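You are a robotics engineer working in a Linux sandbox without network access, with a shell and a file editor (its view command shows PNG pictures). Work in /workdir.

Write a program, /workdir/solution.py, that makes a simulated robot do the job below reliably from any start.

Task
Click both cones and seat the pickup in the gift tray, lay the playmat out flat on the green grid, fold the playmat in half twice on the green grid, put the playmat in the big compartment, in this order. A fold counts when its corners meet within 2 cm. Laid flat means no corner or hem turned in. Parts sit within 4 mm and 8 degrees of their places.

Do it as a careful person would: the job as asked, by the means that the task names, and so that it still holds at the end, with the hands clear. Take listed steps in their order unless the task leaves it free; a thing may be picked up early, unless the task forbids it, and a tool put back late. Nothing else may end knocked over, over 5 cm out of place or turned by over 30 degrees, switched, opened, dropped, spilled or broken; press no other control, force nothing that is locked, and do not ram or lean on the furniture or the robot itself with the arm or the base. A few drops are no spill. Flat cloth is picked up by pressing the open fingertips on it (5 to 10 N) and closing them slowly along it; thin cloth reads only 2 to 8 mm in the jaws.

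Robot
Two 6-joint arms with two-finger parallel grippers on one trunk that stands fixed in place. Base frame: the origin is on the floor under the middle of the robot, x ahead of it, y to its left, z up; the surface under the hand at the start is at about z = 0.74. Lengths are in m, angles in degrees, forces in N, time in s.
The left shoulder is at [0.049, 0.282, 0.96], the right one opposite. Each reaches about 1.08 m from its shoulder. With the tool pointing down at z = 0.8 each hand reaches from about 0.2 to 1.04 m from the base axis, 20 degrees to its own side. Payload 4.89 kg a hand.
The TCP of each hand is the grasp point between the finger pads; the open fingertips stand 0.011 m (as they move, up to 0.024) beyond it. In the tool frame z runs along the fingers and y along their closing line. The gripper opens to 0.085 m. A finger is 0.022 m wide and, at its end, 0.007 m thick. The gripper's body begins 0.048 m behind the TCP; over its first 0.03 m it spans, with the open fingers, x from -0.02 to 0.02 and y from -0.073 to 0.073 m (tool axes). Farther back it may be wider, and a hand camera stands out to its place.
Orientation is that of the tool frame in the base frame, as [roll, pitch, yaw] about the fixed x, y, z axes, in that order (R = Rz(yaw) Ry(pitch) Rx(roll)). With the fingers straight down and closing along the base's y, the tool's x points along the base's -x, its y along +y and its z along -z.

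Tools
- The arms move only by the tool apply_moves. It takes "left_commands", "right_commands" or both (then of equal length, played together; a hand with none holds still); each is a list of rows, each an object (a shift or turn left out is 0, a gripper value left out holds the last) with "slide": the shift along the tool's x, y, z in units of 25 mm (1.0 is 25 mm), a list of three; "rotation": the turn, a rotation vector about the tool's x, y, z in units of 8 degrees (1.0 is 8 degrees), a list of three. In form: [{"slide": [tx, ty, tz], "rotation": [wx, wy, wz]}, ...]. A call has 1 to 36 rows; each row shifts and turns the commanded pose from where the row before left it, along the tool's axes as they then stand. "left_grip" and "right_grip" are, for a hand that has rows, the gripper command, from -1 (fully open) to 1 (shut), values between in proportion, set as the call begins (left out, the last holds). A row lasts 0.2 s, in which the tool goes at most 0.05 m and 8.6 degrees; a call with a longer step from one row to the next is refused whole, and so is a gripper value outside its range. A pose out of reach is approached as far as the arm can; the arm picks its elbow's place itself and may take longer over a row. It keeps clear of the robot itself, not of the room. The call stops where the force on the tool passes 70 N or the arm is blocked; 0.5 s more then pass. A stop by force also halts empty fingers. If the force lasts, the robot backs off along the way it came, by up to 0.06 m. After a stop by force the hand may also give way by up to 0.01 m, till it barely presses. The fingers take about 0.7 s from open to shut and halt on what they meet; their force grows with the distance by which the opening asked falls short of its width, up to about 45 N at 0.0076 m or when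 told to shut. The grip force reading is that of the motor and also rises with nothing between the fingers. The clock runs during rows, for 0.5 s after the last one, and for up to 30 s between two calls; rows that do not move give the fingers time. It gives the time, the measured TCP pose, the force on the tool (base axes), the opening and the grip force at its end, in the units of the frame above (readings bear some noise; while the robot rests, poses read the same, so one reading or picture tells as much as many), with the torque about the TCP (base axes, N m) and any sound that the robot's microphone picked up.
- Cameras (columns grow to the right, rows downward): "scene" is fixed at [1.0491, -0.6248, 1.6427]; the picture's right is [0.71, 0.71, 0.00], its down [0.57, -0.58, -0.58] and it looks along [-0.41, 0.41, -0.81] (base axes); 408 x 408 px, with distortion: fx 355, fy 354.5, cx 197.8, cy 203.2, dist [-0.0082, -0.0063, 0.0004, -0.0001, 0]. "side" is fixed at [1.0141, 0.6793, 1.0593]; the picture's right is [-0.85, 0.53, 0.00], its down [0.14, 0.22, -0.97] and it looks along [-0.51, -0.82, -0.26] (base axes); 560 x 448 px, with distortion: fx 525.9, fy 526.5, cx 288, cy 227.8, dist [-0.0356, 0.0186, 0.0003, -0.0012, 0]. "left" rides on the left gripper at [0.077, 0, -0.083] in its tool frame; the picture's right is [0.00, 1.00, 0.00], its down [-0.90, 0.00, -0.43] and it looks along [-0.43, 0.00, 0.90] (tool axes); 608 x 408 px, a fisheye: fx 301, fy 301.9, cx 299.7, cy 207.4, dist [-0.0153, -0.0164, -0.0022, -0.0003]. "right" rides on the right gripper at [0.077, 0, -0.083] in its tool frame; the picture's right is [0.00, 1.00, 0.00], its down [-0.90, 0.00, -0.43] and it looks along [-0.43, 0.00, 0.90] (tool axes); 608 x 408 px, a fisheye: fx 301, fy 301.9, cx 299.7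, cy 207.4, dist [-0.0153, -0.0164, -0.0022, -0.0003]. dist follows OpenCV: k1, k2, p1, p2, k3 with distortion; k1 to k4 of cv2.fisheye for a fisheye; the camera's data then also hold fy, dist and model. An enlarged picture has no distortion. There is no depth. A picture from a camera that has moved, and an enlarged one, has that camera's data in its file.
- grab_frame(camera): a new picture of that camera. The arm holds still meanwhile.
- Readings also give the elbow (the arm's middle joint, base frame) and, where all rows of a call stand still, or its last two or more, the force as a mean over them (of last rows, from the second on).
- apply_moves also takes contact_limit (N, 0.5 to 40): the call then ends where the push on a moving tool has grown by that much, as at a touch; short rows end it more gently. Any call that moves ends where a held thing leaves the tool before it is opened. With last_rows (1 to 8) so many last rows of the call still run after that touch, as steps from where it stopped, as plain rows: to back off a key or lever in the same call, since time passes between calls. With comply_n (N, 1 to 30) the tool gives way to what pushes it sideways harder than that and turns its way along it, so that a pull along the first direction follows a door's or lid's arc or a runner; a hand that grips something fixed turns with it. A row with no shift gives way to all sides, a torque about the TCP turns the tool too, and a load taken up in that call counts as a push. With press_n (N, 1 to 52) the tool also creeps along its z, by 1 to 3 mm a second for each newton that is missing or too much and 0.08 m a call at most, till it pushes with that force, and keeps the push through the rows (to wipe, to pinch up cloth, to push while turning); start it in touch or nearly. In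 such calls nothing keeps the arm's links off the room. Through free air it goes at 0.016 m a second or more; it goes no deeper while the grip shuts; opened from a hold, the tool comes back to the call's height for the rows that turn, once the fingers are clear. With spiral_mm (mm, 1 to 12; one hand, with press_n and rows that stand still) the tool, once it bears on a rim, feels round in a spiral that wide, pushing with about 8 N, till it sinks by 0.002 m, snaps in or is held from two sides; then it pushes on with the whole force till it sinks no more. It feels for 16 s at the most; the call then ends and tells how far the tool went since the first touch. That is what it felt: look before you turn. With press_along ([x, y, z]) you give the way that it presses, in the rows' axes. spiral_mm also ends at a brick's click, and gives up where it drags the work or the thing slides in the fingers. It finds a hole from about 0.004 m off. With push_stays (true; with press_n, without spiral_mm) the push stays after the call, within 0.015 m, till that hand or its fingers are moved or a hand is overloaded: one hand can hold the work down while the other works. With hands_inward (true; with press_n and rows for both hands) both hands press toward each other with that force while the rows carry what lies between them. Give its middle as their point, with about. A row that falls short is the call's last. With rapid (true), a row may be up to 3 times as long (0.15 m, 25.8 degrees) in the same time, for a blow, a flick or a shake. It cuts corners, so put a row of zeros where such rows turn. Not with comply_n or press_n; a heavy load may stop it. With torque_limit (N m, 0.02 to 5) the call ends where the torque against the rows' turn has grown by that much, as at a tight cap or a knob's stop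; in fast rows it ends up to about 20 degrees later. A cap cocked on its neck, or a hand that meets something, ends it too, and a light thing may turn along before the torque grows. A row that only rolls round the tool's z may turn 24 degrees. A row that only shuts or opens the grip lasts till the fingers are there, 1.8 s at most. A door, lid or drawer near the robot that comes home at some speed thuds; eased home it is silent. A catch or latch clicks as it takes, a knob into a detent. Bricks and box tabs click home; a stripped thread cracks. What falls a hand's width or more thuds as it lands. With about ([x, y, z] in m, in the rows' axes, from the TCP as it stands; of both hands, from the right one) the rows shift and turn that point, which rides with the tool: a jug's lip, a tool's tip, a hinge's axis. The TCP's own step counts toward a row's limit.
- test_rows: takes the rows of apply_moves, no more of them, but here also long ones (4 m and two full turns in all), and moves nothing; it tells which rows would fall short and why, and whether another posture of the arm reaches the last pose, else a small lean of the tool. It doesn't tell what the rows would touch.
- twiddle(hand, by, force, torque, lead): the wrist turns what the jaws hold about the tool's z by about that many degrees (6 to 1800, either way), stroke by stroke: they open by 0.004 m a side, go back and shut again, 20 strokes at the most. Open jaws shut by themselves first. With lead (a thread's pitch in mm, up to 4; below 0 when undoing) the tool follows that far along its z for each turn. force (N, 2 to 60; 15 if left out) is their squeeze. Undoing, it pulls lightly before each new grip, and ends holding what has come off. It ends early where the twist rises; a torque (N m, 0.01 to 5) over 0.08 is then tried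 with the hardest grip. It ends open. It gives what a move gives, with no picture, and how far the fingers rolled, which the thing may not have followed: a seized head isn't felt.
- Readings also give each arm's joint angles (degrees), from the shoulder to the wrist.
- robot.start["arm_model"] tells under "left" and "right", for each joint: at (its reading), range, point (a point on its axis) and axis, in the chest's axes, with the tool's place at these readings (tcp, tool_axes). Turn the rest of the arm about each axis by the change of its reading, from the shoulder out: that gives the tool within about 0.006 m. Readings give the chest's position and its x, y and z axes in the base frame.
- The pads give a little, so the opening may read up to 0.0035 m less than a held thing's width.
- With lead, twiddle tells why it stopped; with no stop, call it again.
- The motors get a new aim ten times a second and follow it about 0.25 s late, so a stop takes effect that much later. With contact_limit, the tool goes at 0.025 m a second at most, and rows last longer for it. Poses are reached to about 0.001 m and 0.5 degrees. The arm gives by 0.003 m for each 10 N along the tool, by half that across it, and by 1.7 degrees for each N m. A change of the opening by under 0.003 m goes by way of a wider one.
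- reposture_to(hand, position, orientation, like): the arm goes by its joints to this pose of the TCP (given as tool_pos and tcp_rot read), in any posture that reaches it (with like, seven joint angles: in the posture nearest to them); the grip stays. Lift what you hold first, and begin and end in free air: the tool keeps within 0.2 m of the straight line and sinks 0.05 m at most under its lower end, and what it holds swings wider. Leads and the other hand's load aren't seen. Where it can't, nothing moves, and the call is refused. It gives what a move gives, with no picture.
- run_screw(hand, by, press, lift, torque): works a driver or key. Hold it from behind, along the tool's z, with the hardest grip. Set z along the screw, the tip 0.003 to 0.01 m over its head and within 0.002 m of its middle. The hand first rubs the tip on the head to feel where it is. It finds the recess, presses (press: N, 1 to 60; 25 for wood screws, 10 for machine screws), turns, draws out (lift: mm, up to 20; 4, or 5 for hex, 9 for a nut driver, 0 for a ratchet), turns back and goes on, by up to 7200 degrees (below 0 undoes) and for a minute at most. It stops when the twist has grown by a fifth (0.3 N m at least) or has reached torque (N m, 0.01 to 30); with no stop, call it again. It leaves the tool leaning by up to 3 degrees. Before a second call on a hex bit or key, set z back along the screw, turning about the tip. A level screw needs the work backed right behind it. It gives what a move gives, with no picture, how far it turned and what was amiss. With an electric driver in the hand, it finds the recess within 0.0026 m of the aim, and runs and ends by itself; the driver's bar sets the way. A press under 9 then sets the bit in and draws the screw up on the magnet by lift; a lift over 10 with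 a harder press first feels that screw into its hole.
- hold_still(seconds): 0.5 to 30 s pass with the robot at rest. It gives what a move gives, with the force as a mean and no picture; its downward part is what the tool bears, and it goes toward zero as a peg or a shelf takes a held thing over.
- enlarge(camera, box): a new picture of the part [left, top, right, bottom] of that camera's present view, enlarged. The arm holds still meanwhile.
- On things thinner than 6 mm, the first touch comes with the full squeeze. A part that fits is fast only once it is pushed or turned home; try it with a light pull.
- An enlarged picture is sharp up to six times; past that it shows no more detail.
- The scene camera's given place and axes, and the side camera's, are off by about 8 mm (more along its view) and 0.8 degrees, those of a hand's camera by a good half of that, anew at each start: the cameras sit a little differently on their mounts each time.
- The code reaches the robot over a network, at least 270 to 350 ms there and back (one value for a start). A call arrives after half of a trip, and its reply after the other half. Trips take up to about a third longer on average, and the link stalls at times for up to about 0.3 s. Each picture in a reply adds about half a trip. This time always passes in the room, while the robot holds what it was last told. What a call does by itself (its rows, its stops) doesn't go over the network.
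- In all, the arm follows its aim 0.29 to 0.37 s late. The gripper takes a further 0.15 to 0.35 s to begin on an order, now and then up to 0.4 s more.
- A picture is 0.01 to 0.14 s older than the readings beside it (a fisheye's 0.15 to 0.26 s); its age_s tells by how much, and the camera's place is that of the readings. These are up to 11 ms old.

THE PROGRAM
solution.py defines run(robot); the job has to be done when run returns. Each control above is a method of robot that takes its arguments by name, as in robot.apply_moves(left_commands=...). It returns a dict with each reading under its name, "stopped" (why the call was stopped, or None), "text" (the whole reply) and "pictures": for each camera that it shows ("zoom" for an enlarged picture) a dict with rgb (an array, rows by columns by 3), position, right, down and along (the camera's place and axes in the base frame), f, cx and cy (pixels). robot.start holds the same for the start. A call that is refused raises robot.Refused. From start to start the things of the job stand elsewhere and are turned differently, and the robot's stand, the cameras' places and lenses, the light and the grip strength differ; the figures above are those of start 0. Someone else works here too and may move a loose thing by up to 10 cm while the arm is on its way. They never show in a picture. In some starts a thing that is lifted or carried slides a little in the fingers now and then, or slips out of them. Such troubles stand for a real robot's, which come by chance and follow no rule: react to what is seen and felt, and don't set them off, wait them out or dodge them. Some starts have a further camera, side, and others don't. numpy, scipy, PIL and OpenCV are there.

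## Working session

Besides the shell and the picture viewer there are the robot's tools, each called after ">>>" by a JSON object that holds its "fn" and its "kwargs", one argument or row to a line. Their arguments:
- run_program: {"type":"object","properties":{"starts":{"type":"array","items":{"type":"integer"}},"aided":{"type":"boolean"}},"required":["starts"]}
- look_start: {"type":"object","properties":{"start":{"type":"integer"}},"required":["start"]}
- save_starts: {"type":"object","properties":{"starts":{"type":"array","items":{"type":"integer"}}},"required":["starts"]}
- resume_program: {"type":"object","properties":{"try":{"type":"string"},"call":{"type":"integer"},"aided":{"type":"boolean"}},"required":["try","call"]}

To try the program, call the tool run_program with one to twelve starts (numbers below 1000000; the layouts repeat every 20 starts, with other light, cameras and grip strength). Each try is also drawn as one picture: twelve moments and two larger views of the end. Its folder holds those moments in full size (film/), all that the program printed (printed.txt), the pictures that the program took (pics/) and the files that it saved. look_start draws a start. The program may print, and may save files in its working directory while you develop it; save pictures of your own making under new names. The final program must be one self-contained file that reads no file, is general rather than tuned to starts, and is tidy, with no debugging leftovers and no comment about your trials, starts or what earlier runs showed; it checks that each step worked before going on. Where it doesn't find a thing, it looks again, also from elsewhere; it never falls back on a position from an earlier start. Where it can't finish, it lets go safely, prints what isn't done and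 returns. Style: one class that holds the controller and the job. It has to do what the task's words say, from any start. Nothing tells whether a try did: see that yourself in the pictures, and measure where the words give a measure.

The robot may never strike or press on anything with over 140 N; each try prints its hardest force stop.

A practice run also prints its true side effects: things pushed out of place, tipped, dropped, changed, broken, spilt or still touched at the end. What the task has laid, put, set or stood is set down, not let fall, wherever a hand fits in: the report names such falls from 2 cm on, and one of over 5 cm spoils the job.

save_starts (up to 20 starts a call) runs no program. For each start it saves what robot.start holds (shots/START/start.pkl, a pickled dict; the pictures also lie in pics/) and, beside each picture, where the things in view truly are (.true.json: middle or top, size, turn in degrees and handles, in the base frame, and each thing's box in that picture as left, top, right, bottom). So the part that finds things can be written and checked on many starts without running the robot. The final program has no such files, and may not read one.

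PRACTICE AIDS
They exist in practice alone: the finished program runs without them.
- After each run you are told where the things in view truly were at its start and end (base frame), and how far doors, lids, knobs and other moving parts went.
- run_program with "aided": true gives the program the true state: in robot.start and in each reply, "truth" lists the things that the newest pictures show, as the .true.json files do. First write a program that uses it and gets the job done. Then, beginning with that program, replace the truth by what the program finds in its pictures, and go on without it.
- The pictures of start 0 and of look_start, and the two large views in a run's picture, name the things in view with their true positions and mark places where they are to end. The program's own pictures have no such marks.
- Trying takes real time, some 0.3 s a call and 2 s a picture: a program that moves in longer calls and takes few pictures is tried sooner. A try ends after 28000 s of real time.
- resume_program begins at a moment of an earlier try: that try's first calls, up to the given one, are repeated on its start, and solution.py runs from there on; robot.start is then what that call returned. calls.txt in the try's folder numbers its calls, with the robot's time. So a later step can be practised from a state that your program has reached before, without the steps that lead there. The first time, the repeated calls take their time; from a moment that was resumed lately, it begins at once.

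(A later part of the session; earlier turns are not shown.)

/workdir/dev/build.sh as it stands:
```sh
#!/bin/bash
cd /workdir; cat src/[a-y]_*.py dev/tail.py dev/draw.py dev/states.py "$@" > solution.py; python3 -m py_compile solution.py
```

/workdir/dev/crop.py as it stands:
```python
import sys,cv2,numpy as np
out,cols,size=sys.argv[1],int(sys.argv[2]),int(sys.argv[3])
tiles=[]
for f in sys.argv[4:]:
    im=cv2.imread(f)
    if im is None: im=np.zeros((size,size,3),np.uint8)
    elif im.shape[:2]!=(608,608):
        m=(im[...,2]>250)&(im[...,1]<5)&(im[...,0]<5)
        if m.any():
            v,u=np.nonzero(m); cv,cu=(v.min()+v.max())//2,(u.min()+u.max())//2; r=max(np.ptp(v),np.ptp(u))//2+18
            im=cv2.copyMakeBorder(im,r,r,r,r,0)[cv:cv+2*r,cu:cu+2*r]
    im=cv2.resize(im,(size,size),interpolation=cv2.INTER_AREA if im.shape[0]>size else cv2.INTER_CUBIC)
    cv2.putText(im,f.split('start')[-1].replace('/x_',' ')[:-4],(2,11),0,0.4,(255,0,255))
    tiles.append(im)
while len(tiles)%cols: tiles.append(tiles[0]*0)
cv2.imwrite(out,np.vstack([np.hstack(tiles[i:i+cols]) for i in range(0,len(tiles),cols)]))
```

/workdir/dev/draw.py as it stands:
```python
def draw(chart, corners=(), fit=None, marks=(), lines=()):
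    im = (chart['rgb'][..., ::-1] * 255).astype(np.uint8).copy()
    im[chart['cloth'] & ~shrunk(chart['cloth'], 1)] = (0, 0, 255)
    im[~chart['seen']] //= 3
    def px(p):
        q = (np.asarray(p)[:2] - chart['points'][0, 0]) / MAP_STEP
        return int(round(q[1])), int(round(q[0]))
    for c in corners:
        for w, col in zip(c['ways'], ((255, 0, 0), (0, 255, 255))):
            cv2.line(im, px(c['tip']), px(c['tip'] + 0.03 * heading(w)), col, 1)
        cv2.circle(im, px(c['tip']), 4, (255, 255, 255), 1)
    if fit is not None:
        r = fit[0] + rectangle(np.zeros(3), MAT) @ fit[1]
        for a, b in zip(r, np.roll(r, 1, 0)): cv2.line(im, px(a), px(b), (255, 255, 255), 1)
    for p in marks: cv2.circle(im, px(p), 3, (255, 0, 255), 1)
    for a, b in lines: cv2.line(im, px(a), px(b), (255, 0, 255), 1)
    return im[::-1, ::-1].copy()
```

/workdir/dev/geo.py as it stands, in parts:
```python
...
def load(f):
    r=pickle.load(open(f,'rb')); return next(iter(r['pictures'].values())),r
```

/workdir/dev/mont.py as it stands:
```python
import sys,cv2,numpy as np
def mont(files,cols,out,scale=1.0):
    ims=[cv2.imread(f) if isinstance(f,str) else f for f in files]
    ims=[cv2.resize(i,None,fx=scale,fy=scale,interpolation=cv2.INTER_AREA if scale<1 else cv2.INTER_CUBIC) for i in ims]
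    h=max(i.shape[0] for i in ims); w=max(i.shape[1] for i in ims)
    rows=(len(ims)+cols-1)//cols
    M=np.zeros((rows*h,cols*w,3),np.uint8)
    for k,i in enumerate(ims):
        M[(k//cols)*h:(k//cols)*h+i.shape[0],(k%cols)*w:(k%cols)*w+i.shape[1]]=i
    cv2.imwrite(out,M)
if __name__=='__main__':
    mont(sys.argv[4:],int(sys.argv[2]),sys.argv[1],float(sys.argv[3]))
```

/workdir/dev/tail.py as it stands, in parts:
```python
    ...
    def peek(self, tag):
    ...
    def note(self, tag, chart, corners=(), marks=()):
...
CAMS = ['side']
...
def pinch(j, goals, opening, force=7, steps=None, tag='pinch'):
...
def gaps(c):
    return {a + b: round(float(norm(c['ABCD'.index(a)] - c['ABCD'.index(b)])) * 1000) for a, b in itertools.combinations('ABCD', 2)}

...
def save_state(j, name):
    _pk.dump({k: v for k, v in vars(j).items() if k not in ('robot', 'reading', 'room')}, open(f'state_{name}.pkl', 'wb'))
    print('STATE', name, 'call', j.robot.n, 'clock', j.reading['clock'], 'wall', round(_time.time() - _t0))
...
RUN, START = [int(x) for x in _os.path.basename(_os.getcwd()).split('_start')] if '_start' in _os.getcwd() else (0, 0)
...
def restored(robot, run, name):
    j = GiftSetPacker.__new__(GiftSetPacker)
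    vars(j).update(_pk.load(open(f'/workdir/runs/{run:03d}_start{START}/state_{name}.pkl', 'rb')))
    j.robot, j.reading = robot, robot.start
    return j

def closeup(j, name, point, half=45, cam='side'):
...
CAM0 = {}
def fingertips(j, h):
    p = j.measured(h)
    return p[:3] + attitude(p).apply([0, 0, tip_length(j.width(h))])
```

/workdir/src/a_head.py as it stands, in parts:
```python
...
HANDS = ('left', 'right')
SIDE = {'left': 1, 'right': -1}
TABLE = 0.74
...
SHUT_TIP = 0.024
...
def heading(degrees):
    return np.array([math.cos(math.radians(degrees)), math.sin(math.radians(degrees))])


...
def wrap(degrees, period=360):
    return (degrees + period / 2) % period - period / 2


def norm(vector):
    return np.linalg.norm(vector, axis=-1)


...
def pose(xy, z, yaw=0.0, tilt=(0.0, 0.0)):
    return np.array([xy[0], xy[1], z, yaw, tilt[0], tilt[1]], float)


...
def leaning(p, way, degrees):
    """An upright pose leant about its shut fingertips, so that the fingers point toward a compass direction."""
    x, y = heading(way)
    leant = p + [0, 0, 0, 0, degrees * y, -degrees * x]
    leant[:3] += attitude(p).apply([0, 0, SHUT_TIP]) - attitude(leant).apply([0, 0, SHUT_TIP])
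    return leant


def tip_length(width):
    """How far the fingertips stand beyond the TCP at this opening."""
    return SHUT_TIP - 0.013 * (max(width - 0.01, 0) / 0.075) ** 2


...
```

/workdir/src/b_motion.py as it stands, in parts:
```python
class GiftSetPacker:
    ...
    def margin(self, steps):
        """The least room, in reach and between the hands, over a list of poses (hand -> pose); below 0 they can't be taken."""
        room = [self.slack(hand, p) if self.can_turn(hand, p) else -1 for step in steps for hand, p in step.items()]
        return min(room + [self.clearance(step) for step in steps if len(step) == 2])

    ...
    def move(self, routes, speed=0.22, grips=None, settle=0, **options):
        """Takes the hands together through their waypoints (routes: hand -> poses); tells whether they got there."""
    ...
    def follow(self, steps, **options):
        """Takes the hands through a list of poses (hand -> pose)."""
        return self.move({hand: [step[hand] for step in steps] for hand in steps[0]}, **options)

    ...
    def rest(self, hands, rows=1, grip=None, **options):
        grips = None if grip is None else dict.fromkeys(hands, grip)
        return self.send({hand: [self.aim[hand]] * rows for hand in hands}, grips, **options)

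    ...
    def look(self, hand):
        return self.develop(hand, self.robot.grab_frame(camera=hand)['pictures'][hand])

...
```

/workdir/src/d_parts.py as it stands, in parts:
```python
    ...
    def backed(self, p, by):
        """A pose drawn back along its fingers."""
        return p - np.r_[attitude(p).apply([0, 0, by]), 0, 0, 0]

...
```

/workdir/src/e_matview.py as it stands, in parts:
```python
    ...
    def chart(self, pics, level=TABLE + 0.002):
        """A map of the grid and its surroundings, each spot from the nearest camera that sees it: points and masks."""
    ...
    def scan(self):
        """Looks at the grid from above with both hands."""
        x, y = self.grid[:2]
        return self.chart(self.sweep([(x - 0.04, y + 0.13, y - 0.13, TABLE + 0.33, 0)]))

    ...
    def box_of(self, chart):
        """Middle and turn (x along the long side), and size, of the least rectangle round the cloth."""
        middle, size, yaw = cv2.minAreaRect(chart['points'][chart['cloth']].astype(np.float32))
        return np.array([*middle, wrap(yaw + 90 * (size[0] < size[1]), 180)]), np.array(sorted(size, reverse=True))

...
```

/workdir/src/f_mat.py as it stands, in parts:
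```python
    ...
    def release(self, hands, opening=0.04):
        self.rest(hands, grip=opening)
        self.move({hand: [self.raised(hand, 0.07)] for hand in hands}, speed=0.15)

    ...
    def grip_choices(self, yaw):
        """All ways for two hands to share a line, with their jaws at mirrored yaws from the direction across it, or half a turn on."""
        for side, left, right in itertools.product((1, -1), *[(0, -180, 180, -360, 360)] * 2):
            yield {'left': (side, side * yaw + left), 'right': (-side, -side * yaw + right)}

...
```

```bash
cd /workdir; for s in 20 22 23 24 26 27 28 29 33 36 38; do echo "== $s"; sed -n '/STATE rigid/,$p' runs/034_start$s/log.txt | grep -v "own_corners\|^ *gaps\|smoothed\|wall right\|slid right" | sed 's/ F \[[^]]*\]//; s/\[0\.[0-9]*, -\?0\.[0-9]*, [01]\.[0-9]*, [^]]*\]//' | cut -c1-190; done
```

```text
== 20
STATE rigid call 71 clock 128.7 wall 269
152.9 heap (array([  0.85148072,   0.24040386, -11.30989838]), False)
152.9 heap (array([ 0.84056538,  0.23594882, -8.29714966]), True)
165.1 heap left  w 0.0041 gf 6.9 []
171.9 towed left  w 0.0041 gf 6.7 []
STATE towed call 88 clock 175.6 wall 450
STATE scan0 call 91 clock 178.6 wall 459
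178.6 flatness [ 0.577 -0.12  27.883] [0.34  0.191] 0.476 [0.006 0.059 0.056 0.   ] -0.001
189.6 shut 0.040 left  w 0.0019 gf 28.7 []
189.6 shut 0.040 right  w 0.0025 gf 29.4 []
198.7 stretched 0.110 left  w 0.0019 gf 28.7 ["stopped in row 1 (left hand): the force on the tool changed by as much as was asked; the commanded pose now lies on the row's line, as far alon
198.7 stretched 0.110 right  w 0.0025 gf 28.8 ["stopped in row 1 (left hand): the force on the tool changed by as much as was asked; the commanded pose now lies on the row's line, as far alo
STATE scan1 call 106 clock 217.9 wall 671
217.9 flatness [ 0.62  -0.118  2.459] [0.364 0.308] 0.936 [0.06  0.047 0.064 0.051] 0.02
233.1 shut 0.040 right  w 0.0021 gf 29.0 []
RESULT h0 C diag 0.04 lean 0 comb 0 held [-1, 3, 9] open [-17, 5, 6] end [6, 6, 18] seen tip err [2. 1.]
251.8 shut 0.040 right  w 0.0024 gf 29.1 []
RESULT h1 D diag 0.04 lean 0 comb 0.005 held [-9, 4, 2] open [-19, 4, 3] end [20, 4, 11] seen tip err [-4.  7.]
277.5 shut 0.040 left  w 0.0014 gf 26.7 []
285.5 shut 0.045 left  w 0.0017 gf 28.7 []
RESULT h2 A diag 0.04 lean 45 comb 0 held [4, 14, 14] open [11, 19, 6] end [12, 18, 2] seen tip err [8. 7.]
309.7 shut 0.040 right  w 0.0028 gf 28.2 []
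RESULT h3 B diag 0.04 lean 45 comb 0.005 held [7, -5, 19] open [7, -8, 16] end [37, -3, 2] seen tip err [-4.  8.]
wall 1098 Tue Dec 22 17:22:03 2026
== 22
STATE rigid call 84 clock 159.2 wall 330
185.0 heap (array([0.83475596, 0.2027452 , 6.20346642]), False)
185.0 heap (array([0.83162177, 0.21026096, 2.54482174]), True)
197.8 heap left  w 0.0025 gf 8.9 []
204.6 towed left  w 0.0025 gf 8.9 []
STATE towed call 101 clock 208.2 wall 502
STATE scan0 call 104 clock 211.2 wall 513
211.2 flatness [ 0.586 -0.102 32.372] [0.364 0.193] 0.44 [0.    0.06  0.065 0.   ] -0.001
225.4 shut 0.040 left  w 0.0044 gf 8.3 []
225.4 shut 0.040 right  w 0.0028 gf 5.8 []
234.8 stretched 0.120 left  w 0.0001 gf 11.3 ["stopped in row 1 (left hand): the force on the tool changed by as much as was asked; the commanded pose now lies on the row's line, as far alon
234.8 stretched 0.120 right  w 0.0028 gf 6.1 ["stopped in row 1 (left hand): the force on the tool changed by as much as was asked; the commanded pose now lies on the row's line, as far alon
234.8 DROP
254.5 towed right  w 0.0028 gf 6.2 []
STATE scan1 call 120 clock 262.3 wall 797
262.3 flatness [  0.541  -0.092 -24.507] [0.228 0.195] 0.289 [0.036 0.065 0.021 0.025] -0.001
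273.4 shut 0.040 left  w 0.0066 gf 21.4 []
287.1 shut 0.040 right  w 0.0 gf 30.1 []
288.8 SLIP stopped in row 2 (right hand): the held thing left the tool; the commanded pose is now the measured one
301.2 shut 0.045 right  w 0.0031 gf 14.0 []
310.0 stretched 0.087 left  w 0.0032 gf 37.4 ["stopped in row 1 (left hand): the force on the tool changed by as much as was asked; the commanded pose now lies on the row's line, as far alon
310.0 stretched 0.087 right  w 0.0028 gf 13.4 ["stopped in row 1 (left hand): the force on the tool changed by as much as was asked; the commanded pose now lies on the row's line, as far alo
STATE scan2 call 145 clock 329.9 wall 1260
329.9 flatness [  0.643   0.061 -23.259] [0.272 0.21 ] 0.288 [0.04  0.017 0.037 0.   ] -0.001
wall 1260 Tue Dec 22 17:24:47 2026
== 23
STATE rigid call 68 clock 115.2 wall 247
138.8 heap (array([0.83955806, 0.33754084, 4.18490982]), False)
138.8 heap (array([0.83468151, 0.33200201, 7.76517057]), True)
148.0 heap left  w 0.0065 gf 23.4 []
154.5 towed left  w 0.003 gf 29.8 []
STATE towed call 85 clock 158.3 wall 400
STATE scan0 call 88 clock 161.2 wall 409
161.2 flatness [ 0.666 -0.005 26.936] [0.333 0.197] 0.423 [0.014 0.059 0.057 0.   ] -0.001
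175.2 shut 0.040 left  w 0.0041 gf 2.9 []
175.2 shut 0.040 right  w 0.0025 gf 9.7 []
182.7 DROP
201.6 towed right  w 0.0025 gf 9.2 []
STATE scan1 call 103 clock 209.0 wall 640
209.0 flatness [ 0.615  0.012 20.794] [0.254 0.199] 0.31 [0.031 0.028 0.006 0.03 ] -0.001
wall 640 Tue Dec 22 17:15:24 2026
== 24
STATE rigid call 85 clock 153.0 wall 308
161.6 heap (array([ 0.78606045,  0.32540497, -1.19348145]), False)
161.6 heap (array([0.77880347, 0.32214394, 3.5763588 ]), True)
170.8 heap left  w 0.0038 gf 38.6 []
177.1 towed left  w 0.003 gf 38.3 []
STATE towed call 96 clock 180.7 wall 439
STATE scan0 call 99 clock 183.6 wall 447
183.6 flatness [ 0.565 -0.004 33.69 ] [0.308 0.221] 0.466 [0.014 0.06  0.063 0.   ] -0.001
199.1 shut 0.040 left  w 0.0015 gf 2.0 []
199.1 shut 0.040 right  w 0.0022 gf 38.6 []
208.0 shut 0.045 left  w 0.002 gf 38.8 []
217.0 stretched 0.115 left  w 0.002 gf 38.8 ["stopped in row 1 (left hand): the force on the tool changed by as much as was asked; the commanded pose now lies on the row's line, as far along
217.0 stretched 0.115 right  w 0.0022 gf 38.7 ["stopped in row 1 (left hand): the force on the tool changed by as much as was asked; the commanded pose now lies on the row's line, as far alo
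STATE scan1 call 118 clock 235.6 wall 762
235.6 flatness [ 0.61  -0.002 -1.579] [0.352 0.304] 0.915 [0.058 0.053 0.056 0.051] 0.022
252.0 shut 0.040 right  w 0.0029 gf 5.5 []
RESULT h0 C edge 0.04 lean 45 comb 0 held [1, 25, 14] open [3, 23, 21] end [5, 25, 9] seen tip err [2. 2.]
268.9 shut 0.032 right  w 0.0 gf 29.5 []
276.1 shut 0.037 right  w 0.0 gf 31.7 []
283.4 shut 0.042 right  w 0.002 gf 38.6 []
RESULT h1 D diag 0.032 lean 45 comb 0 held [-9, 22, 12] open [-4, 20, 23] end [5, 15, 21] seen tip err [30.  5.]
306.2 shut 0.032 left  w 0.0 gf 27.9 []
313.5 shut 0.037 left  w 0.0 gf 31.5 []
320.9 shut 0.042 left  w 0.0012 gf 38.7 []
RESULT h2 no hold
333.7 shut 0.040 left  w 0.0003 gf 30.9 []
335.0 SLIP stopped in row 2 (left hand): the held thing left the tool; the commanded pose is now the measured one
343.3 shut 0.045 left  w 0.0001 gf 31.2 []
344.6 SLIP stopped in row 2 (left hand): the held thing left the tool; the commanded pose is now the measured one
352.3 shut 0.050 left  w 0.0037 gf 2.5 ['stops so far: 1, the hardest at 70 N', 'stopped in row 1 (left hand): the force on the tool passed its limit at 70 N (the readings are from after the
RESULT h3 no hold
wall 1123 Tue Dec 22 17:23:30 2026
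== 26
STATE rigid call 71 clock 118.7 wall 255
142.7 heap (array([0.85800004, 0.26249999, 0.        ]), False)
142.7 heap (array([ 0.85555667,  0.26724744, -2.60255432]), True)
154.9 heap left  w 0.0037 gf 10.5 []
161.3 towed left  w 0.0037 gf 10.4 []
STATE towed call 88 clock 164.7 wall 429
STATE scan0 call 91 clock 167.7 wall 437
167.7 flatness [ 0.615 -0.057 26.952] [0.335 0.191] 0.452 [-0.     0.059  0.065  0.   ] -0.001
178.2 shut 0.040 left  w 0.0001 gf 23.7 []
178.2 shut 0.040 right  w 0.0023 gf 28.8 []
189.6 shut 0.045 left  w 0.0022 gf 8.8 []
198.9 stretched 0.120 left  w 0.0022 gf 8.5 ["stopped in row 1 (left hand): the force on the tool changed by as much as was asked; the commanded pose now lies on the row's line, as far along
198.9 stretched 0.120 right  w 0.0023 gf 29.0 ["stopped in row 1 (left hand): the force on the tool changed by as much as was asked; the commanded pose now lies on the row's line, as far alo
STATE scan1 call 110 clock 217.4 wall 725
217.4 flatness [ 0.665 -0.043 -3.731] [0.357 0.301] 0.906 [0.059 0.058 0.051 0.02 ] -0.001
231.1 shut 0.040 right  w 0.0013 gf 28.8 []
RESULT h0 C diag 0.04 lean 45 comb 0 held [-20, 3, 8] open [-21, 4, 25] end [10, -3, 19] seen tip err [2. 2.]
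253.6 shut 0.040 right  w 0.0042 gf 2.6 []
RESULT h1 D diag 0.04 lean 45 comb 0.005 held [-1, 6, 13] open [-11, 9, 20] end [34, 5, 10] seen tip err [3. 4.]
280.3 shut 0.040 left  w 0.0019 gf 28.8 []
RESULT h2 A edge 0.04 lean 0 comb 0.005 held [-10, 21, 1] open [-23, 23, 1] end [57, 25, 1] seen tip err [-5. 18.]
wall 1051 Tue Dec 22 17:21:17 2026
== 27
STATE rigid call 69 clock 119.5 wall 251
144.7 heap (array([  0.87091088,   0.14266598, -20.13630676]), False)
144.7 heap (array([  0.86152166,   0.13842823, -16.92750549]), True)
153.5 heap left  w 0.0036 gf 41.6 []
159.7 towed left  w 0.0036 gf 41.4 []
STATE towed call 86 clock 163.4 wall 398
STATE scan0 call 89 clock 166.4 wall 408
166.4 flatness [ 0.615 -0.169 20.556] [0.324 0.209] 0.435 [0.04  0.058 0.066 0.009] -0.001
182.0 shut 0.040 left  w 0.0014 gf 1.2 []
182.0 shut 0.040 right  w 0.0025 gf 5.0 []
190.6 shut 0.045 left  w 0.002 gf 41.9 []
199.6 stretched 0.116 left  w 0.002 gf 41.4 ["stopped in row 1 (left hand): the force on the tool changed by as much as was asked; the commanded pose now lies on the row's line, as far along
199.6 stretched 0.116 right  w 0.0025 gf 5.7 ["stopped in row 1 (left hand): the force on the tool changed by as much as was asked; the commanded pose now lies on the row's line, as far alon
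STATE scan1 call 108 clock 218.8 wall 676
218.8 flatness [ 0.66  -0.145 -1.884] [0.357 0.307] 0.95 [0.059 0.047 0.055 0.059] 0.022
232.7 shut 0.032 right  w 0.0 gf 33.8 []
244.6 shut 0.037 right  w 0.0023 gf 11.3 []
RESULT h0 C diag 0.032 lean 45 comb 0 held [-2, 0, 13] open [-16, 3, 19] end [37, 3, 8] seen tip err [2. 0.]
263.8 shut 0.032 right  w 0.0005 gf 42.2 []
271.6 shut 0.037 right  w 0.002 gf 41.9 []
RESULT h1 D diag 0.032 lean 0 comb 0.005 held [-15, 22, 5] open [-16, 27, 25] end [31, 25, 14] seen tip err [20. 14.]
298.2 shut 0.040 left  w 0.0 gf 30.5 []
306.2 shut 0.045 left  w 0.0 gf 33.5 []
307.6 SLIP stopped in row 2 (left hand): the held thing left the tool; the commanded pose is now the measured one
316.1 shut 0.050 left  w 0.0 gf 33.6 []
RESULT h2 no hold
335.0 shut 0.040 right  w 0.0 gf 27.1 []
342.9 shut 0.045 right  w 0.0 gf 36.3 []
350.6 shut 0.050 right  w 0.0019 gf 42.1 []
RESULT h3 B diag 0.04 lean 0 comb 0.005 held [15, -26, 6] open [25, -29, 2] end [91, -25, 76] seen tip err [ 0. 37.]
wall 1159 Tue Dec 22 17:24:02 2026
== 28
STATE rigid call 84 clock 143.2 wall 285
168.2 heap (array([0.82934922, 0.22371164, 8.91492271]), False)
168.2 heap (array([ 0.81952852,  0.23100501, 10.00798702]), True)
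177.1 heap left  w 0.0076 gf 23.5 []
183.8 towed left  w 0.0031 gf 25.2 []
STATE towed call 101 clock 188.0 wall 438
STATE scan0 call 104 clock 190.8 wall 446
190.8 flatness [ 0.565 -0.114 28.752] [0.352 0.19 ] 0.428 [0.05  0.059 0.054 0.016] -0.001
205.1 shut 0.040 left  w 0.0026 gf 4.6 []
205.1 shut 0.040 right  w 0.0028 gf 5.9 []
214.0 stretched 0.114 left  w 0.0004 gf 0.0 ["stopped in row 1 (left hand): the force on the tool changed by as much as was asked; the commanded pose now lies on the row's line, as far along
214.0 stretched 0.114 right  w 0.0028 gf 6.1 ["stopped in row 1 (left hand): the force on the tool changed by as much as was asked; the commanded pose now lies on the row's line, as far alon
214.0 DROP
232.8 towed right  w 0.0028 gf 5.8 []
STATE scan1 call 120 clock 239.6 wall 706
239.6 flatness [ 0.546 -0.098 41.634] [0.287 0.189] 0.303 [0.028 0.    0.021 0.027] -0.001
wall 706 Tue Dec 22 17:16:31 2026
== 29
STATE rigid call 69 clock 129.3 wall 266
140.1 heap (array([ 0.79066616,  0.26218861, 28.07247543]), False)
140.1 heap (array([ 0.78314024,  0.25765821, 31.75948524]), True)
150.6 heap left  w 0.0037 gf 20.0 []
158.1 towed left  w 0.0035 gf 19.9 []
STATE towed call 80 clock 161.6 wall 410
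STATE scan0 call 83 clock 164.7 wall 421
164.7 flatness [ 0.513 -0.051 22.714] [0.328 0.139] 0.326 [-0.     0.031  0.053 -0.001] -0.001
178.3 shut 0.040 left  w 0.0017 gf 2.2 []
179.9 SLIP stopped in row 2 (left hand): the held thing left the tool; the commanded pose is now the measured one
192.9 shut 0.045 left  w 0.0037 gf 2.8 []
210.2 shut 0.040 right  w 0.0051 gf 3.0 []
219.5 stretched 0.089 left  w 0.0023 gf 19.9 ["stopped in row 1 (left hand): the force on the tool changed by as much as was asked; the commanded pose now lies on the row's line, as far alon
219.5 stretched 0.089 right  w 0.003 gf 19.6 ["stopped in row 1 (left hand): the force on the tool changed by as much as was asked; the commanded pose now lies on the row's line, as far alon
STATE scan1 call 108 clock 238.9 wall 909
238.9 flatness [ 0.595 -0.08   3.355] [0.356 0.278] 0.741 [0.053 0.01  0.057 0.052] -0.001
254.4 shut 0.040 left  w 0.0031 gf 5.7 []
254.4 shut 0.040 right  w 0.0041 gf 2.1 []
267.1 shut 0.045 right  w 0.0022 gf 3.2 []
268.9 SLIP stopped in row 2 (right hand): the held thing left the tool; the commanded pose is now the measured one
282.0 shut 0.050 right  w 0.0033 gf 7.9 []
285.9 DROP
301.3 towed left  w 0.0031 gf 5.4 []
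STATE scan2 call 131 clock 308.2 wall 1212
308.2 flatness [ 0.542 -0.052 43.969] [0.344 0.251] 0.633 [0.051 0.025 0.061 0.045] 0.011
wall 1212 Tue Dec 22 17:23:59 2026
== 33
STATE rigid call 70 clock 124.2 wall 259
149.3 heap (array([ 0.75359988,  0.1452    , -8.13011169]), True)
149.3 heap (array([ 0.74659348,  0.14109844, -4.86450195]), True)
161.7 heap left  w 0.0035 gf 7.6 []
167.9 towed left  w 0.0023 gf 39.0 []
STATE towed call 87 clock 171.4 wall 435
STATE scan0 call 90 clock 174.5 wall 445
174.5 flatness [ 0.576 -0.139 38.1  ] [0.348 0.206] 0.477 [0.016 0.059 0.065 0.   ] -0.001
189.1 shut 0.040 left  w 0.0001 gf 31.6 []
189.1 shut 0.040 right  w 0.0032 gf 5.1 []
200.4 shut 0.045 left  w 0.0027 gf 16.7 []
208.5 stretched 0.091 left  w 0.002 gf 14.8 ["stopped in row 1 (left hand): the force on the tool changed by as much as was asked; the commanded pose now lies on the row's line, as far along
208.5 stretched 0.091 right  w 0.0017 gf 0.0 ["stopped in row 1 (left hand): the force on the tool changed by as much as was asked; the commanded pose now lies on the row's line, as far alon
STATE scan1 call 109 clock 227.2 wall 776
227.2 flatness [ 0.581 -0.086 -3.48 ] [0.398 0.125] 0.357 [0.025 0.039 0.02  0.071] -0.001
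wall 776 Tue Dec 22 17:16:42 2026
== 36
STATE rigid call 65 clock 116.3 wall 247
147.9 heap (array([ 0.89628971,  0.2882494 , 17.52557182]), True)
147.9 heap (array([ 0.88850379,  0.28136498, 19.98309898]), True)
161.0 heap left  w 0.0028 gf 1.8 []
167.7 towed left  w 0.0022 gf 22.6 []
STATE towed call 83 clock 171.6 wall 434
STATE scan0 call 86 clock 174.7 wall 442
174.7 flatness [ 0.622  0.019 23.063] [0.345 0.152] 0.363 [-0.001  0.038  0.054  0.003] -0.001
185.8 shut 0.040 left  w 0.0015 gf 23.0 []
200.5 shut 0.040 right  w 0.0036 gf 22.6 []
204.6 SLIP stopped in row 9 (left hand): the held thing left the tool; the commanded pose is now the measured one
206.2 DROP
219.6 towed right  w 0.0036 gf 23.0 []
STATE scan1 call 106 clock 226.8 wall 753
226.8 flatness [ 0.58   0.019 -9.66 ] [0.224 0.216] 0.277 [ 0.018 -0.     0.045  0.008] -0.001
wall 753 Tue Dec 22 17:17:20 2026
== 38
STATE rigid call 80 clock 148.7 wall 308
157.2 heap (array([ 0.72608823,  0.19014707, 14.03622246]), False)
157.2 heap (array([ 0.71967047,  0.18322581, 16.92751312]), True)
167.9 heap left  w 0.0082 gf 24.6 []
174.6 towed left  w 0.0038 gf 4.1 []
STATE towed call 91 clock 178.4 wall 433
STATE scan0 call 94 clock 181.4 wall 443
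181.4 flatness [ 0.518 -0.101 27.52 ] [0.332 0.2  ] 0.45 [0.043 0.058 0.065 0.004] -0.001
196.3 shut 0.040 left  w 0.0001 gf 1.9 []
196.3 shut 0.040 right  w 0.0021 gf 15.6 []
197.8 SLIP stopped in row 2 (left hand): the held thing left the tool; the commanded pose is now the measured one
210.9 shut 0.045 left  w 0.0024 gf 14.5 []
220.2 stretched 0.115 left  w 0.0024 gf 13.4 ["stopped in row 1 (left hand): the force on the tool changed by as much as was asked; the commanded pose now lies on the row's line, as far alon
220.2 stretched 0.115 right  w 0.0021 gf 16.4 ["stopped in row 1 (left hand): the force on the tool changed by as much as was asked; the commanded pose now lies on the row's line, as far alo
STATE scan1 call 114 clock 239.3 wall 786
239.3 flatness [ 0.564 -0.106 -1.975] [0.35  0.312] 0.929 [0.059 0.044 0.061 0.044] 0.022
257.5 shut 0.040 right  w 0.0029 gf 5.9 []
RESULT h0 C edge 0.04 lean 45 comb 0 held [-3, 23, 11] open [-10, 23, 8] end [-6, 24, 10] seen tip err [ 2. -0.]
275.2 shut 0.032 right  w 0.0 gf 32.2 []
282.9 shut 0.037 right  w 0.0001 gf 32.6 []
290.5 shut 0.042 right  w 0.0021 gf 41.2 []
RESULT h1 D diag 0.032 lean 45 comb 0 held [-11, 20, 13] open [-11, 18, 23] end [-7, 15, 23] seen tip err [31.  5.]
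314.0 shut 0.032 left  w 0.0 gf 28.9 []
321.6 shut 0.037 left  w 0.0001 gf 32.8 []
329.7 shut 0.042 left  w 0.0011 gf 40.9 []
RESULT h2 no hold
348.5 shut 0.040 right  w 0.0001 gf 33.2 []
356.8 shut 0.045 right  w 0.0 gf 32.3 []
364.7 shut 0.050 right  w 0.0 gf 29.3 ['stops so far: 1, the hardest at 70 N', 'stopped in row 1 (right hand): the force on the tool passed its limit at 70 N (the readings are from after the
RESULT h3 no hold
wall 1320 Tue Dec 22 17:25:44 2026
```

```bash
cd /workdir && python3 dev/crop.py /tmp/m.png 6 260 $(for s in 20 22 23 24 26 27 28 29 33 36 38; do ls runs/034_start$s/x_*scan.png; done)
```

```text
(no output)
```

View /tmp/m.png

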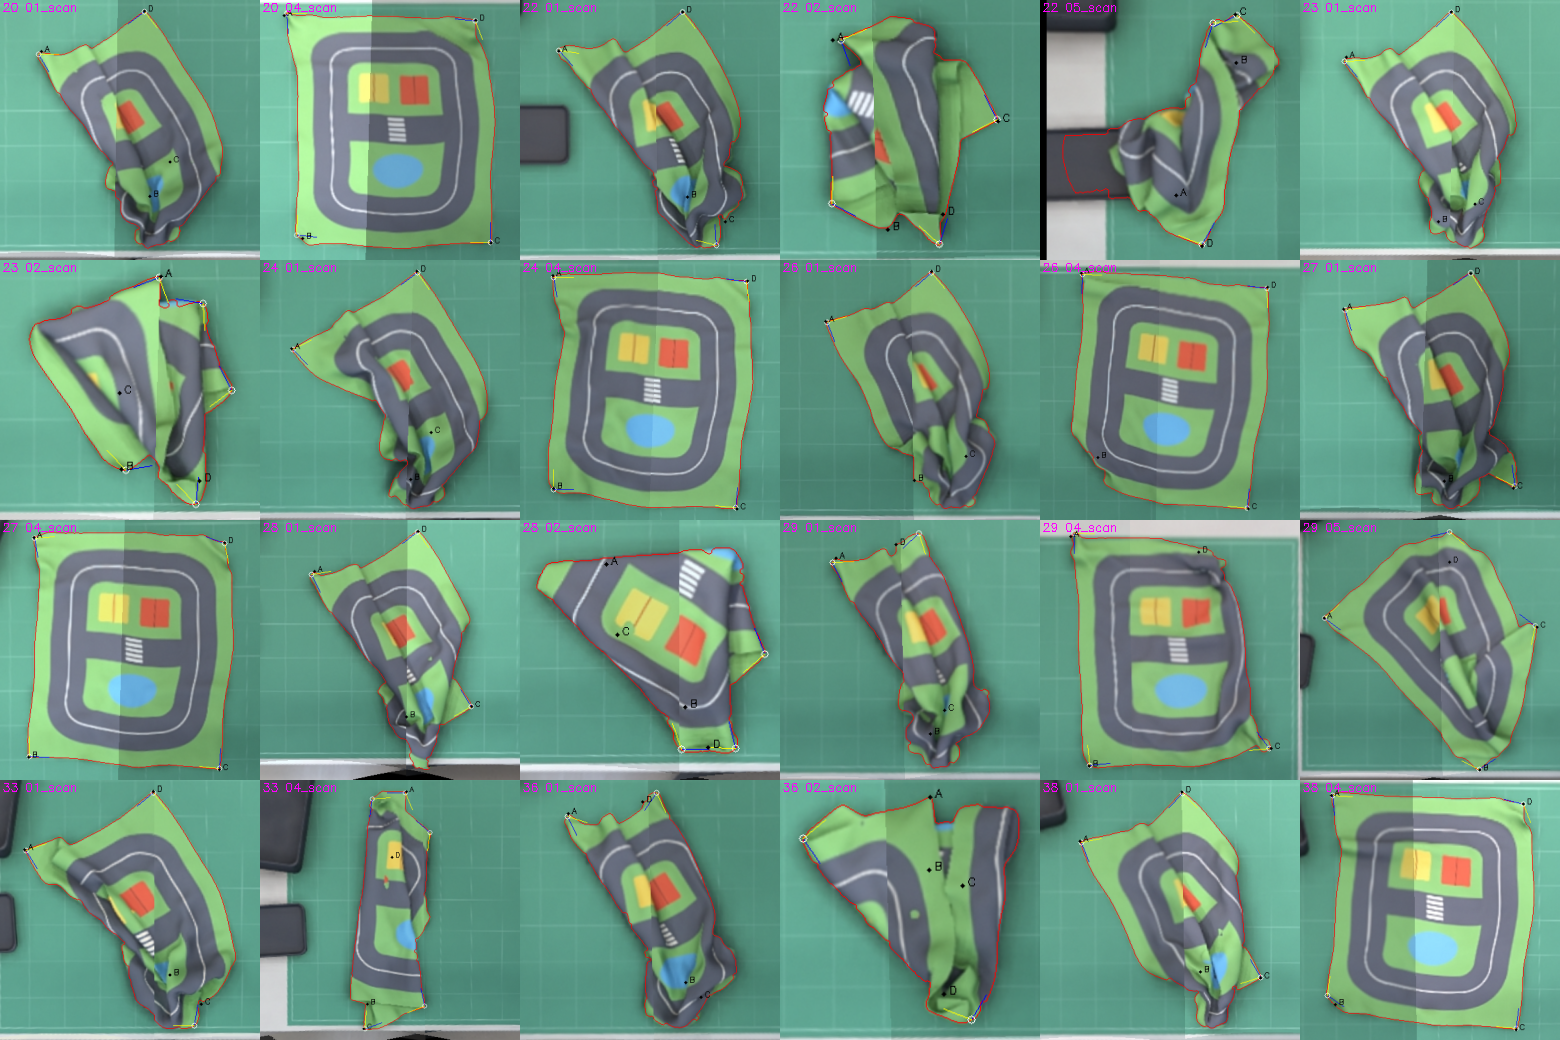

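```bash
cd /workdir && python3 dev/crop.py /tmp/m.png 6 260 runs/034_start20/x_*_h*.png runs/034_start26/x_*_h*.png runs/034_start26/x_*_end.png runs/034_start20/x_*_end.png  2>&1; python3 dev/crop.py /tmp/m.png 6 260 $(ls runs/034_start20/x_*_h*.png runs/034_start26/x_*_h*.png) $(ls runs/034_start{20,26,24}/x_*end.png | grep -v _h)
```

```text
(no output)
```

View /tmp/m.png

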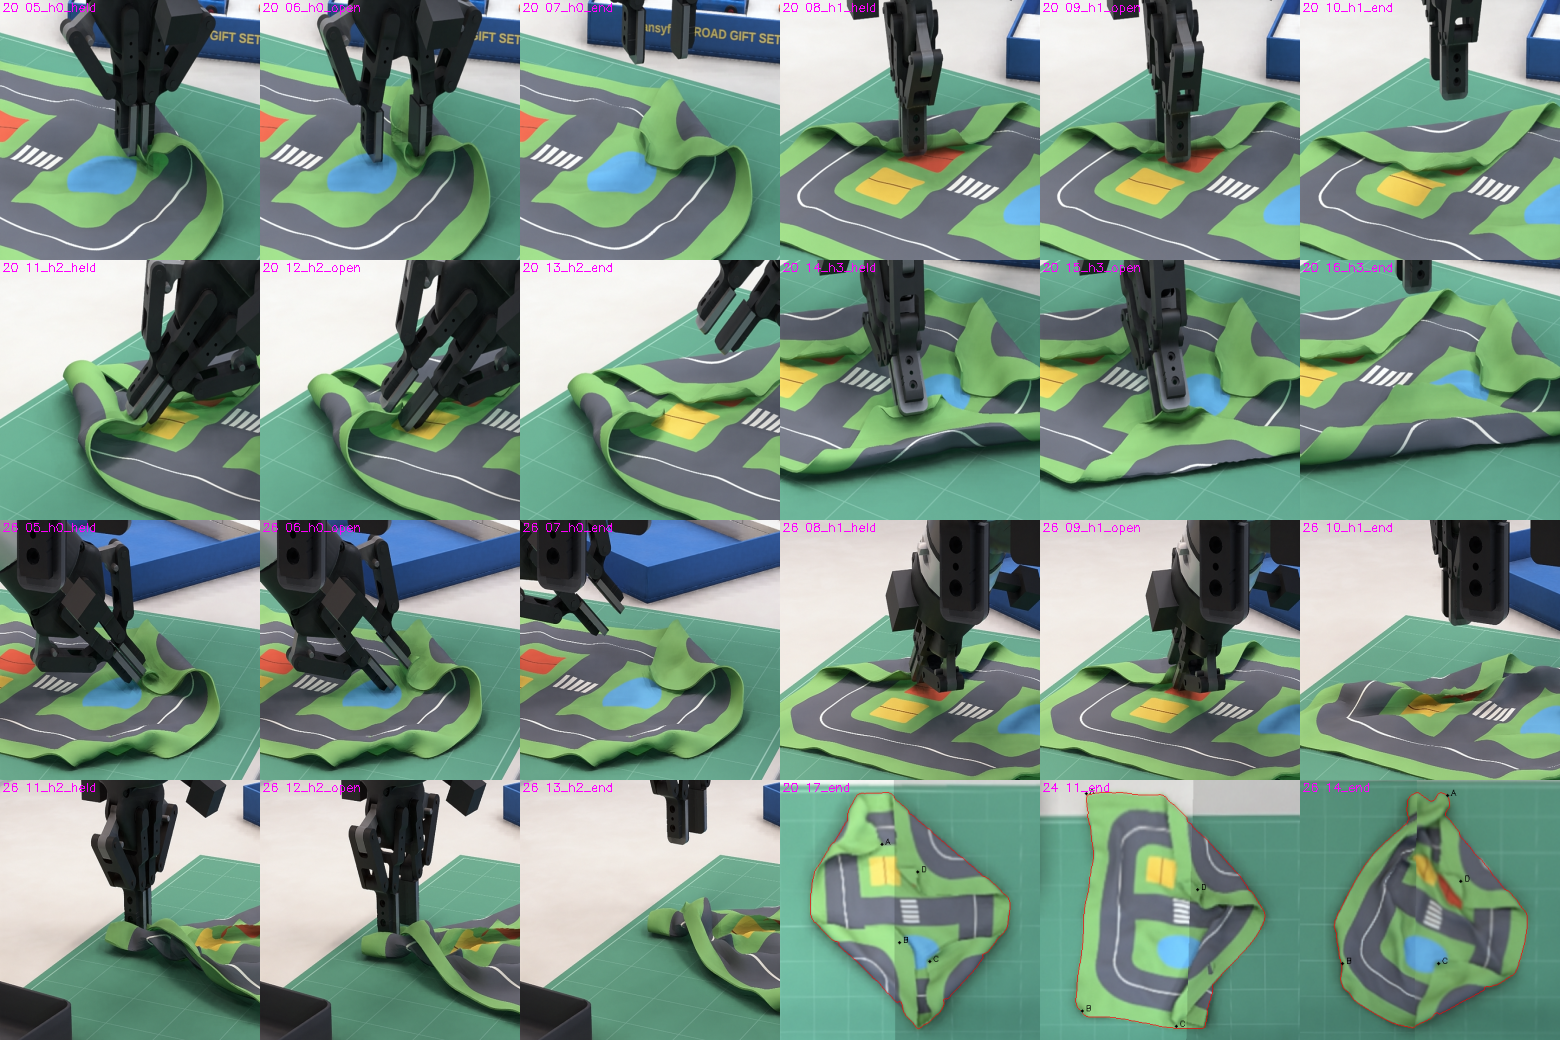

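```bash
cd /workdir && python3 dev/mont.py /tmp/m.png 3 0.85 runs/034_start20/x_05_h0_held.png runs/034_start20/x_13_h2_end.png runs/034_start20/x_16_h3_end.png runs/034_start24/x_05_h0_held.png runs/034_start24/x_06_h0_open.png runs/034_start24/x_07_h0_end.png
```

```text
(no output)
```

View /tmp/m.png

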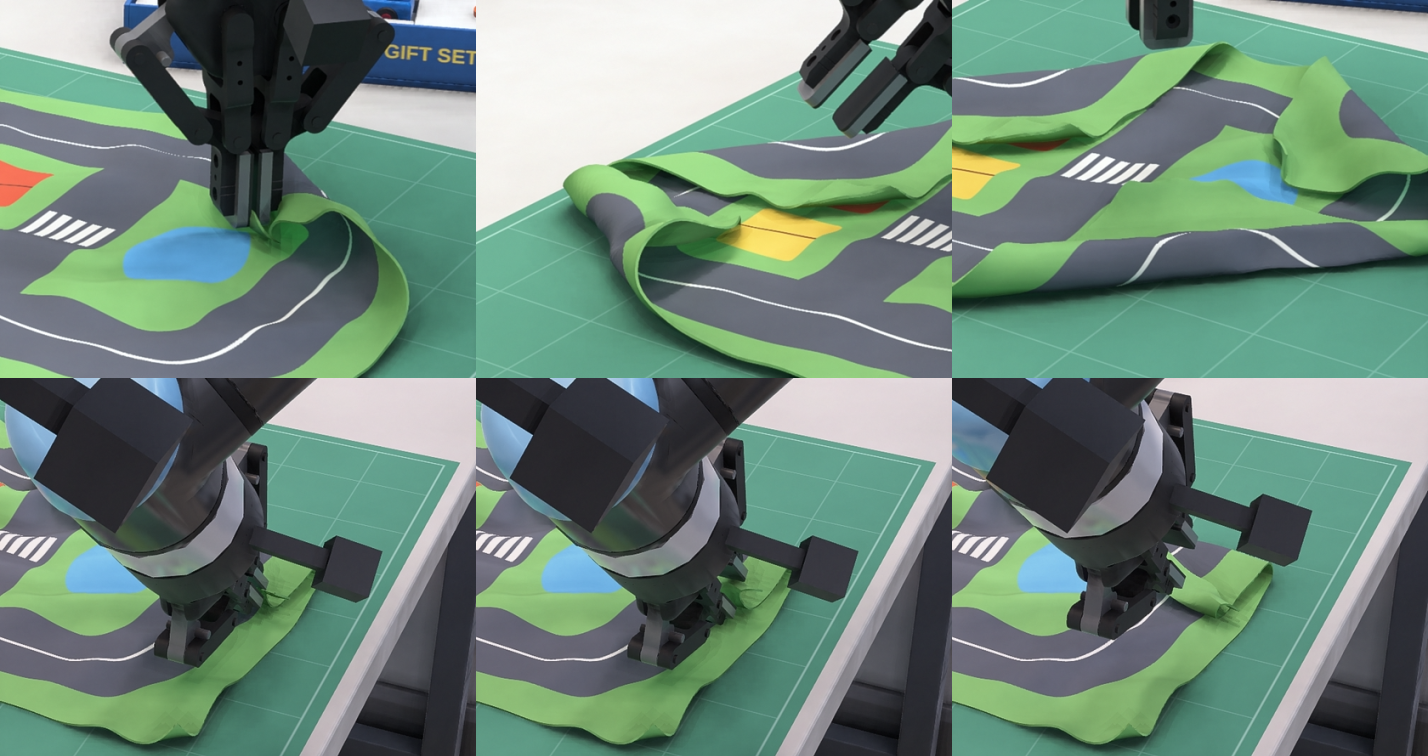

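```bash
cd /workdir
cat > dev/e29.py <<'E'
def lower_tips(j, chart, expected, way):
    out = {}
    for side, p in expected.items():
        near = chart['rim'][norm(chart['rim'] - p) < 0.06]
        out[side] = near[(near @ heading(way + 45 * side)).argmax()] if len(near) else p
    return out

def carry_fold(j, chart, way, P):
    frame, size = j.box_of(chart)
    way = way + wrap(frame[2] - way, 90)
    tips = j.tips(chart, np.r_[frame[:2], way], size)
    froms, tos = {-1: tips[0], 1: tips[3]}, {-1: tips[1], 1: tips[2]}
    opening, inset, reach = P['opening'], P['inset'], P['reach']
    level = P['level']
    def at(p, side, along):
        return p + along * heading(way) - side * inset * heading(way + 90)
    def path(grips, tos):
        steps = []
        for share, h, lean in ((0, 0, 0), (0.04, 0.2, 0), (0.22, 0.68, 0), (0.5, 1, 0), (0.78, 0.72, 0.6), (0.96, 0.22, 1), (1, 0, 1)):
            step = {}
            for hand, (side, yaw) in grips.items():
                a, b = at(froms[side], side, opening / 2 - 0.002), at(tos[side], side, -reach)
                apex = P['apex'] * norm(b - a) / 2
                step[hand] = leaning(pose(a + share * (b - a), TABLE + SHUT_TIP + h * apex + share * level, way + yaw), way + 180, lean * P['lean'])
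            steps.append(step)
        return steps
    options = [(round(min(j.margin(path(g, tos)), 0.02), 3), -sum(abs(wrap(way + yaw - 90 * -SIDE[h])) + 0.1 * abs(way + yaw) for h, (s, yaw) in g.items()), k, g) for k, g in enumerate(j.grip_choices(90))]
    options += [(round(min(j.margin(path(g, tos)), 0.02), 3), -sum(abs(wrap(way + yaw - 90 * -SIDE[h])) + 0.1 * abs(way + yaw) for h, (s, yaw) in g.items()), 100 + k, g) for k, g in enumerate(j.grip_choices(-90))]
    m, _, _, grips = max(options)
    print('plan', m, grips, way, froms, tos)
    steps = path(grips, tos)
    if not j.pinch(steps[0], opening, P['force']):
        print('no hold'); j.release(HANDS); return
    def shots(name):
        for hand in P.get('watch', HANDS):
            c = closeup(j, f'{name}_{hand}', fingertips(j, hand) + [0, 0, 0.01], 55)
        print(name, gaps(c), ((c - [0, 0, TABLE]) * 1000).round().astype(int).tolist())
    shots('pinched')
    j.follow(steps[1:4], speed=0.12, settle=2)
    ch = j.chart([j.look(hand) for hand in HANDS])
    seen = lower_tips(j, ch, tos, way)
    j.note('apex', ch, marks=seen.values())
    j.peek('apex')
    print('moved', {s: ((seen[s] - tos[s]) * 1000).round() for s in seen})
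    steps = path(grips, seen)
    j.follow(steps[4:], speed=0.09, settle=2)
    print('tips at', {h: (fingertips(j, h) * 1000).round() for h in HANDS})
    shots('laid')
    j.rest(HANDS, grip=P['open'])
    shots('open')
    if P['stroke']:
        def stroke(s, h):
            return {hand: pose(at(seen[side], side, s - reach), TABLE + tip_length(P['open']) + h, way + yaw) for hand, (side, yaw) in grips.items()}
        j.follow([stroke(*x) for x in P['stroke']], speed=0.05)
        if P['press']: j.rest(HANDS, 2, press_n=P['press'])
        shots('stroked')
    j.move({hand: [j.backed(j.aim[hand], 0.07)] for hand in HANDS}, speed=0.1)
    ch = j.scan()
    j.note('folded', ch)
    return ch

@logged
def run(robot):
    global CAMS
    CAM0.update(_pk.load(open(f'/workdir/runs/034_start{START}/cam0.pkl', 'rb')))
    j = restored(robot, 34, 'scan1')
    ch = j.scan()
    j.note('flat', ch)
    P = dict(opening=0.044, inset=0.014, reach=0.034, level=0.007, apex=0.9, lean=0, force=7, open=0.03, stroke=[(0.004, 0.012), (0.03, 0.008), (0.042, 0.004)], press=4, watch=['left'])
    ch = carry_fold(j, ch, 180, P)
    save_state(j, 'fold1')
    P.update(level=0.011, force=9, stroke=[(0.004, 0.016), (0.03, 0.012), (0.042, 0.008)], watch=HANDS)
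    carry_fold(j, ch, 90, P)
    save_state(j, 'fold2')
E
cat > dev/cam0.py <<'E'
import sys, json, pickle, glob, numpy as np, cv2
for d in sys.argv[1:]:
    f = sorted(glob.glob(d + '/pics/000_side.json'))
    if not f: print('none', d, glob.glob(d + '/pics/000*')); continue
    c = json.load(open(f[0])); c = {k: np.array(v) if isinstance(v, list) else v for k, v in c.items()}
    c['rgb'] = cv2.imread(f[0][:-5] + '.png')
    pickle.dump({'side': c}, open(d + '/cam0.pkl', 'wb')); print(list(c))
E
python3 dev/cam0.py runs/034_start27 runs/034_start20; ls runs/034_start27/pics | head; dev/build.sh dev/e29.py
```

```text
['position', 'right', 'down', 'along', 'f', 'cx', 'cy', 'fy', 'dist', 'model', 'age_s', 'rgb']
['position', 'right', 'down', 'along', 'f', 'cx', 'cy', 'fy', 'dist', 'model', 'age_s', 'rgb']
000_left.json
000_left.png
000_right.json
000_right.png
000_scene.json
000_scene.png
000_side.json
000_side.png
002_left.json
002_left.png
```

>>> {"fn": "resume_program", "kwargs": {
  "try": "034_start27",
  "call": 108,
  "aided": true
}}

```text
start 27: the program ran to its end; ended at 270 s after 26 calls; force stops 0; side effects: none; picture: runs/035_start27/film.png
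truly, at the start (base frame, m): gift tray middle [0.651, -0.385, 0.76], turned 20.0 degrees; mini pickup middle [0.582, -0.022, 0.753], turned -90.0 degrees; traffic cone middle [0.669, -0.146, 0.76], turned -173.0 degrees; traffic cone middle [0.611, -0.144, 0.76], turned -142.0 degrees; playmat middle [0.863, 0.142, 0.76], its own corners [[0.829, 0.255, 0.745], [0.784, 0.082, 0.746], [0.898, 0.028, 0.778], [0.952, 0.21, 0.745]], 29% lying open; green grid top [0.65, -0.14, 0.74], turned 90.0 degrees; big compartment top [0.638, -0.349, 0.744], turned 20.0 degrees; toy tray middle [0.64, 0.241, 0.746], turned -86.0 degrees; red plug middle [0.595, 0.433, 0.746], turned 0.0 degrees; mat tray middle [0.863, 0.145, 0.757], turned -110.0 degrees; green plug middle [0.645, 0.458, 0.746], turned 0.0 degrees; yellow plug middle [0.495, 0.428, 0.746], turned 0.0 degrees; black plug middle [0.545, 0.475, 0.746], turned 0.0 degrees; supply switch middle [0.79, 0.52, 0.815], turned to -12.0 degrees (shut -12.0, open 12.0)
truly, at the end (base frame, m): gift tray middle [0.651, -0.573, 0.76], turned 21.0 degrees; mini pickup middle [0.691, -0.68, 0.775], turned 21.0 degrees; traffic cone middle [0.618, -0.707, 0.79], turned -171.0 degrees; traffic cone middle [0.764, -0.652, 0.79], turned -141.0 degrees; playmat middle [0.566, -0.155, 0.744], its own corners [[0.519, 0.0, 0.744], [0.502, 0.002, 0.743], [0.478, -0.291, 0.741], [0.477, -0.26, 0.748]], 48% lying open; green grid top [0.65, -0.14, 0.74], turned 90.0 degrees; big compartment top [0.637, -0.537, 0.744], turned 21.0 degrees
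truly, parts that move: supply switch turns from -12 (shut) to 12 (open) degrees: -12 at the start, -12 to -12 on the way, -12 at the end
```

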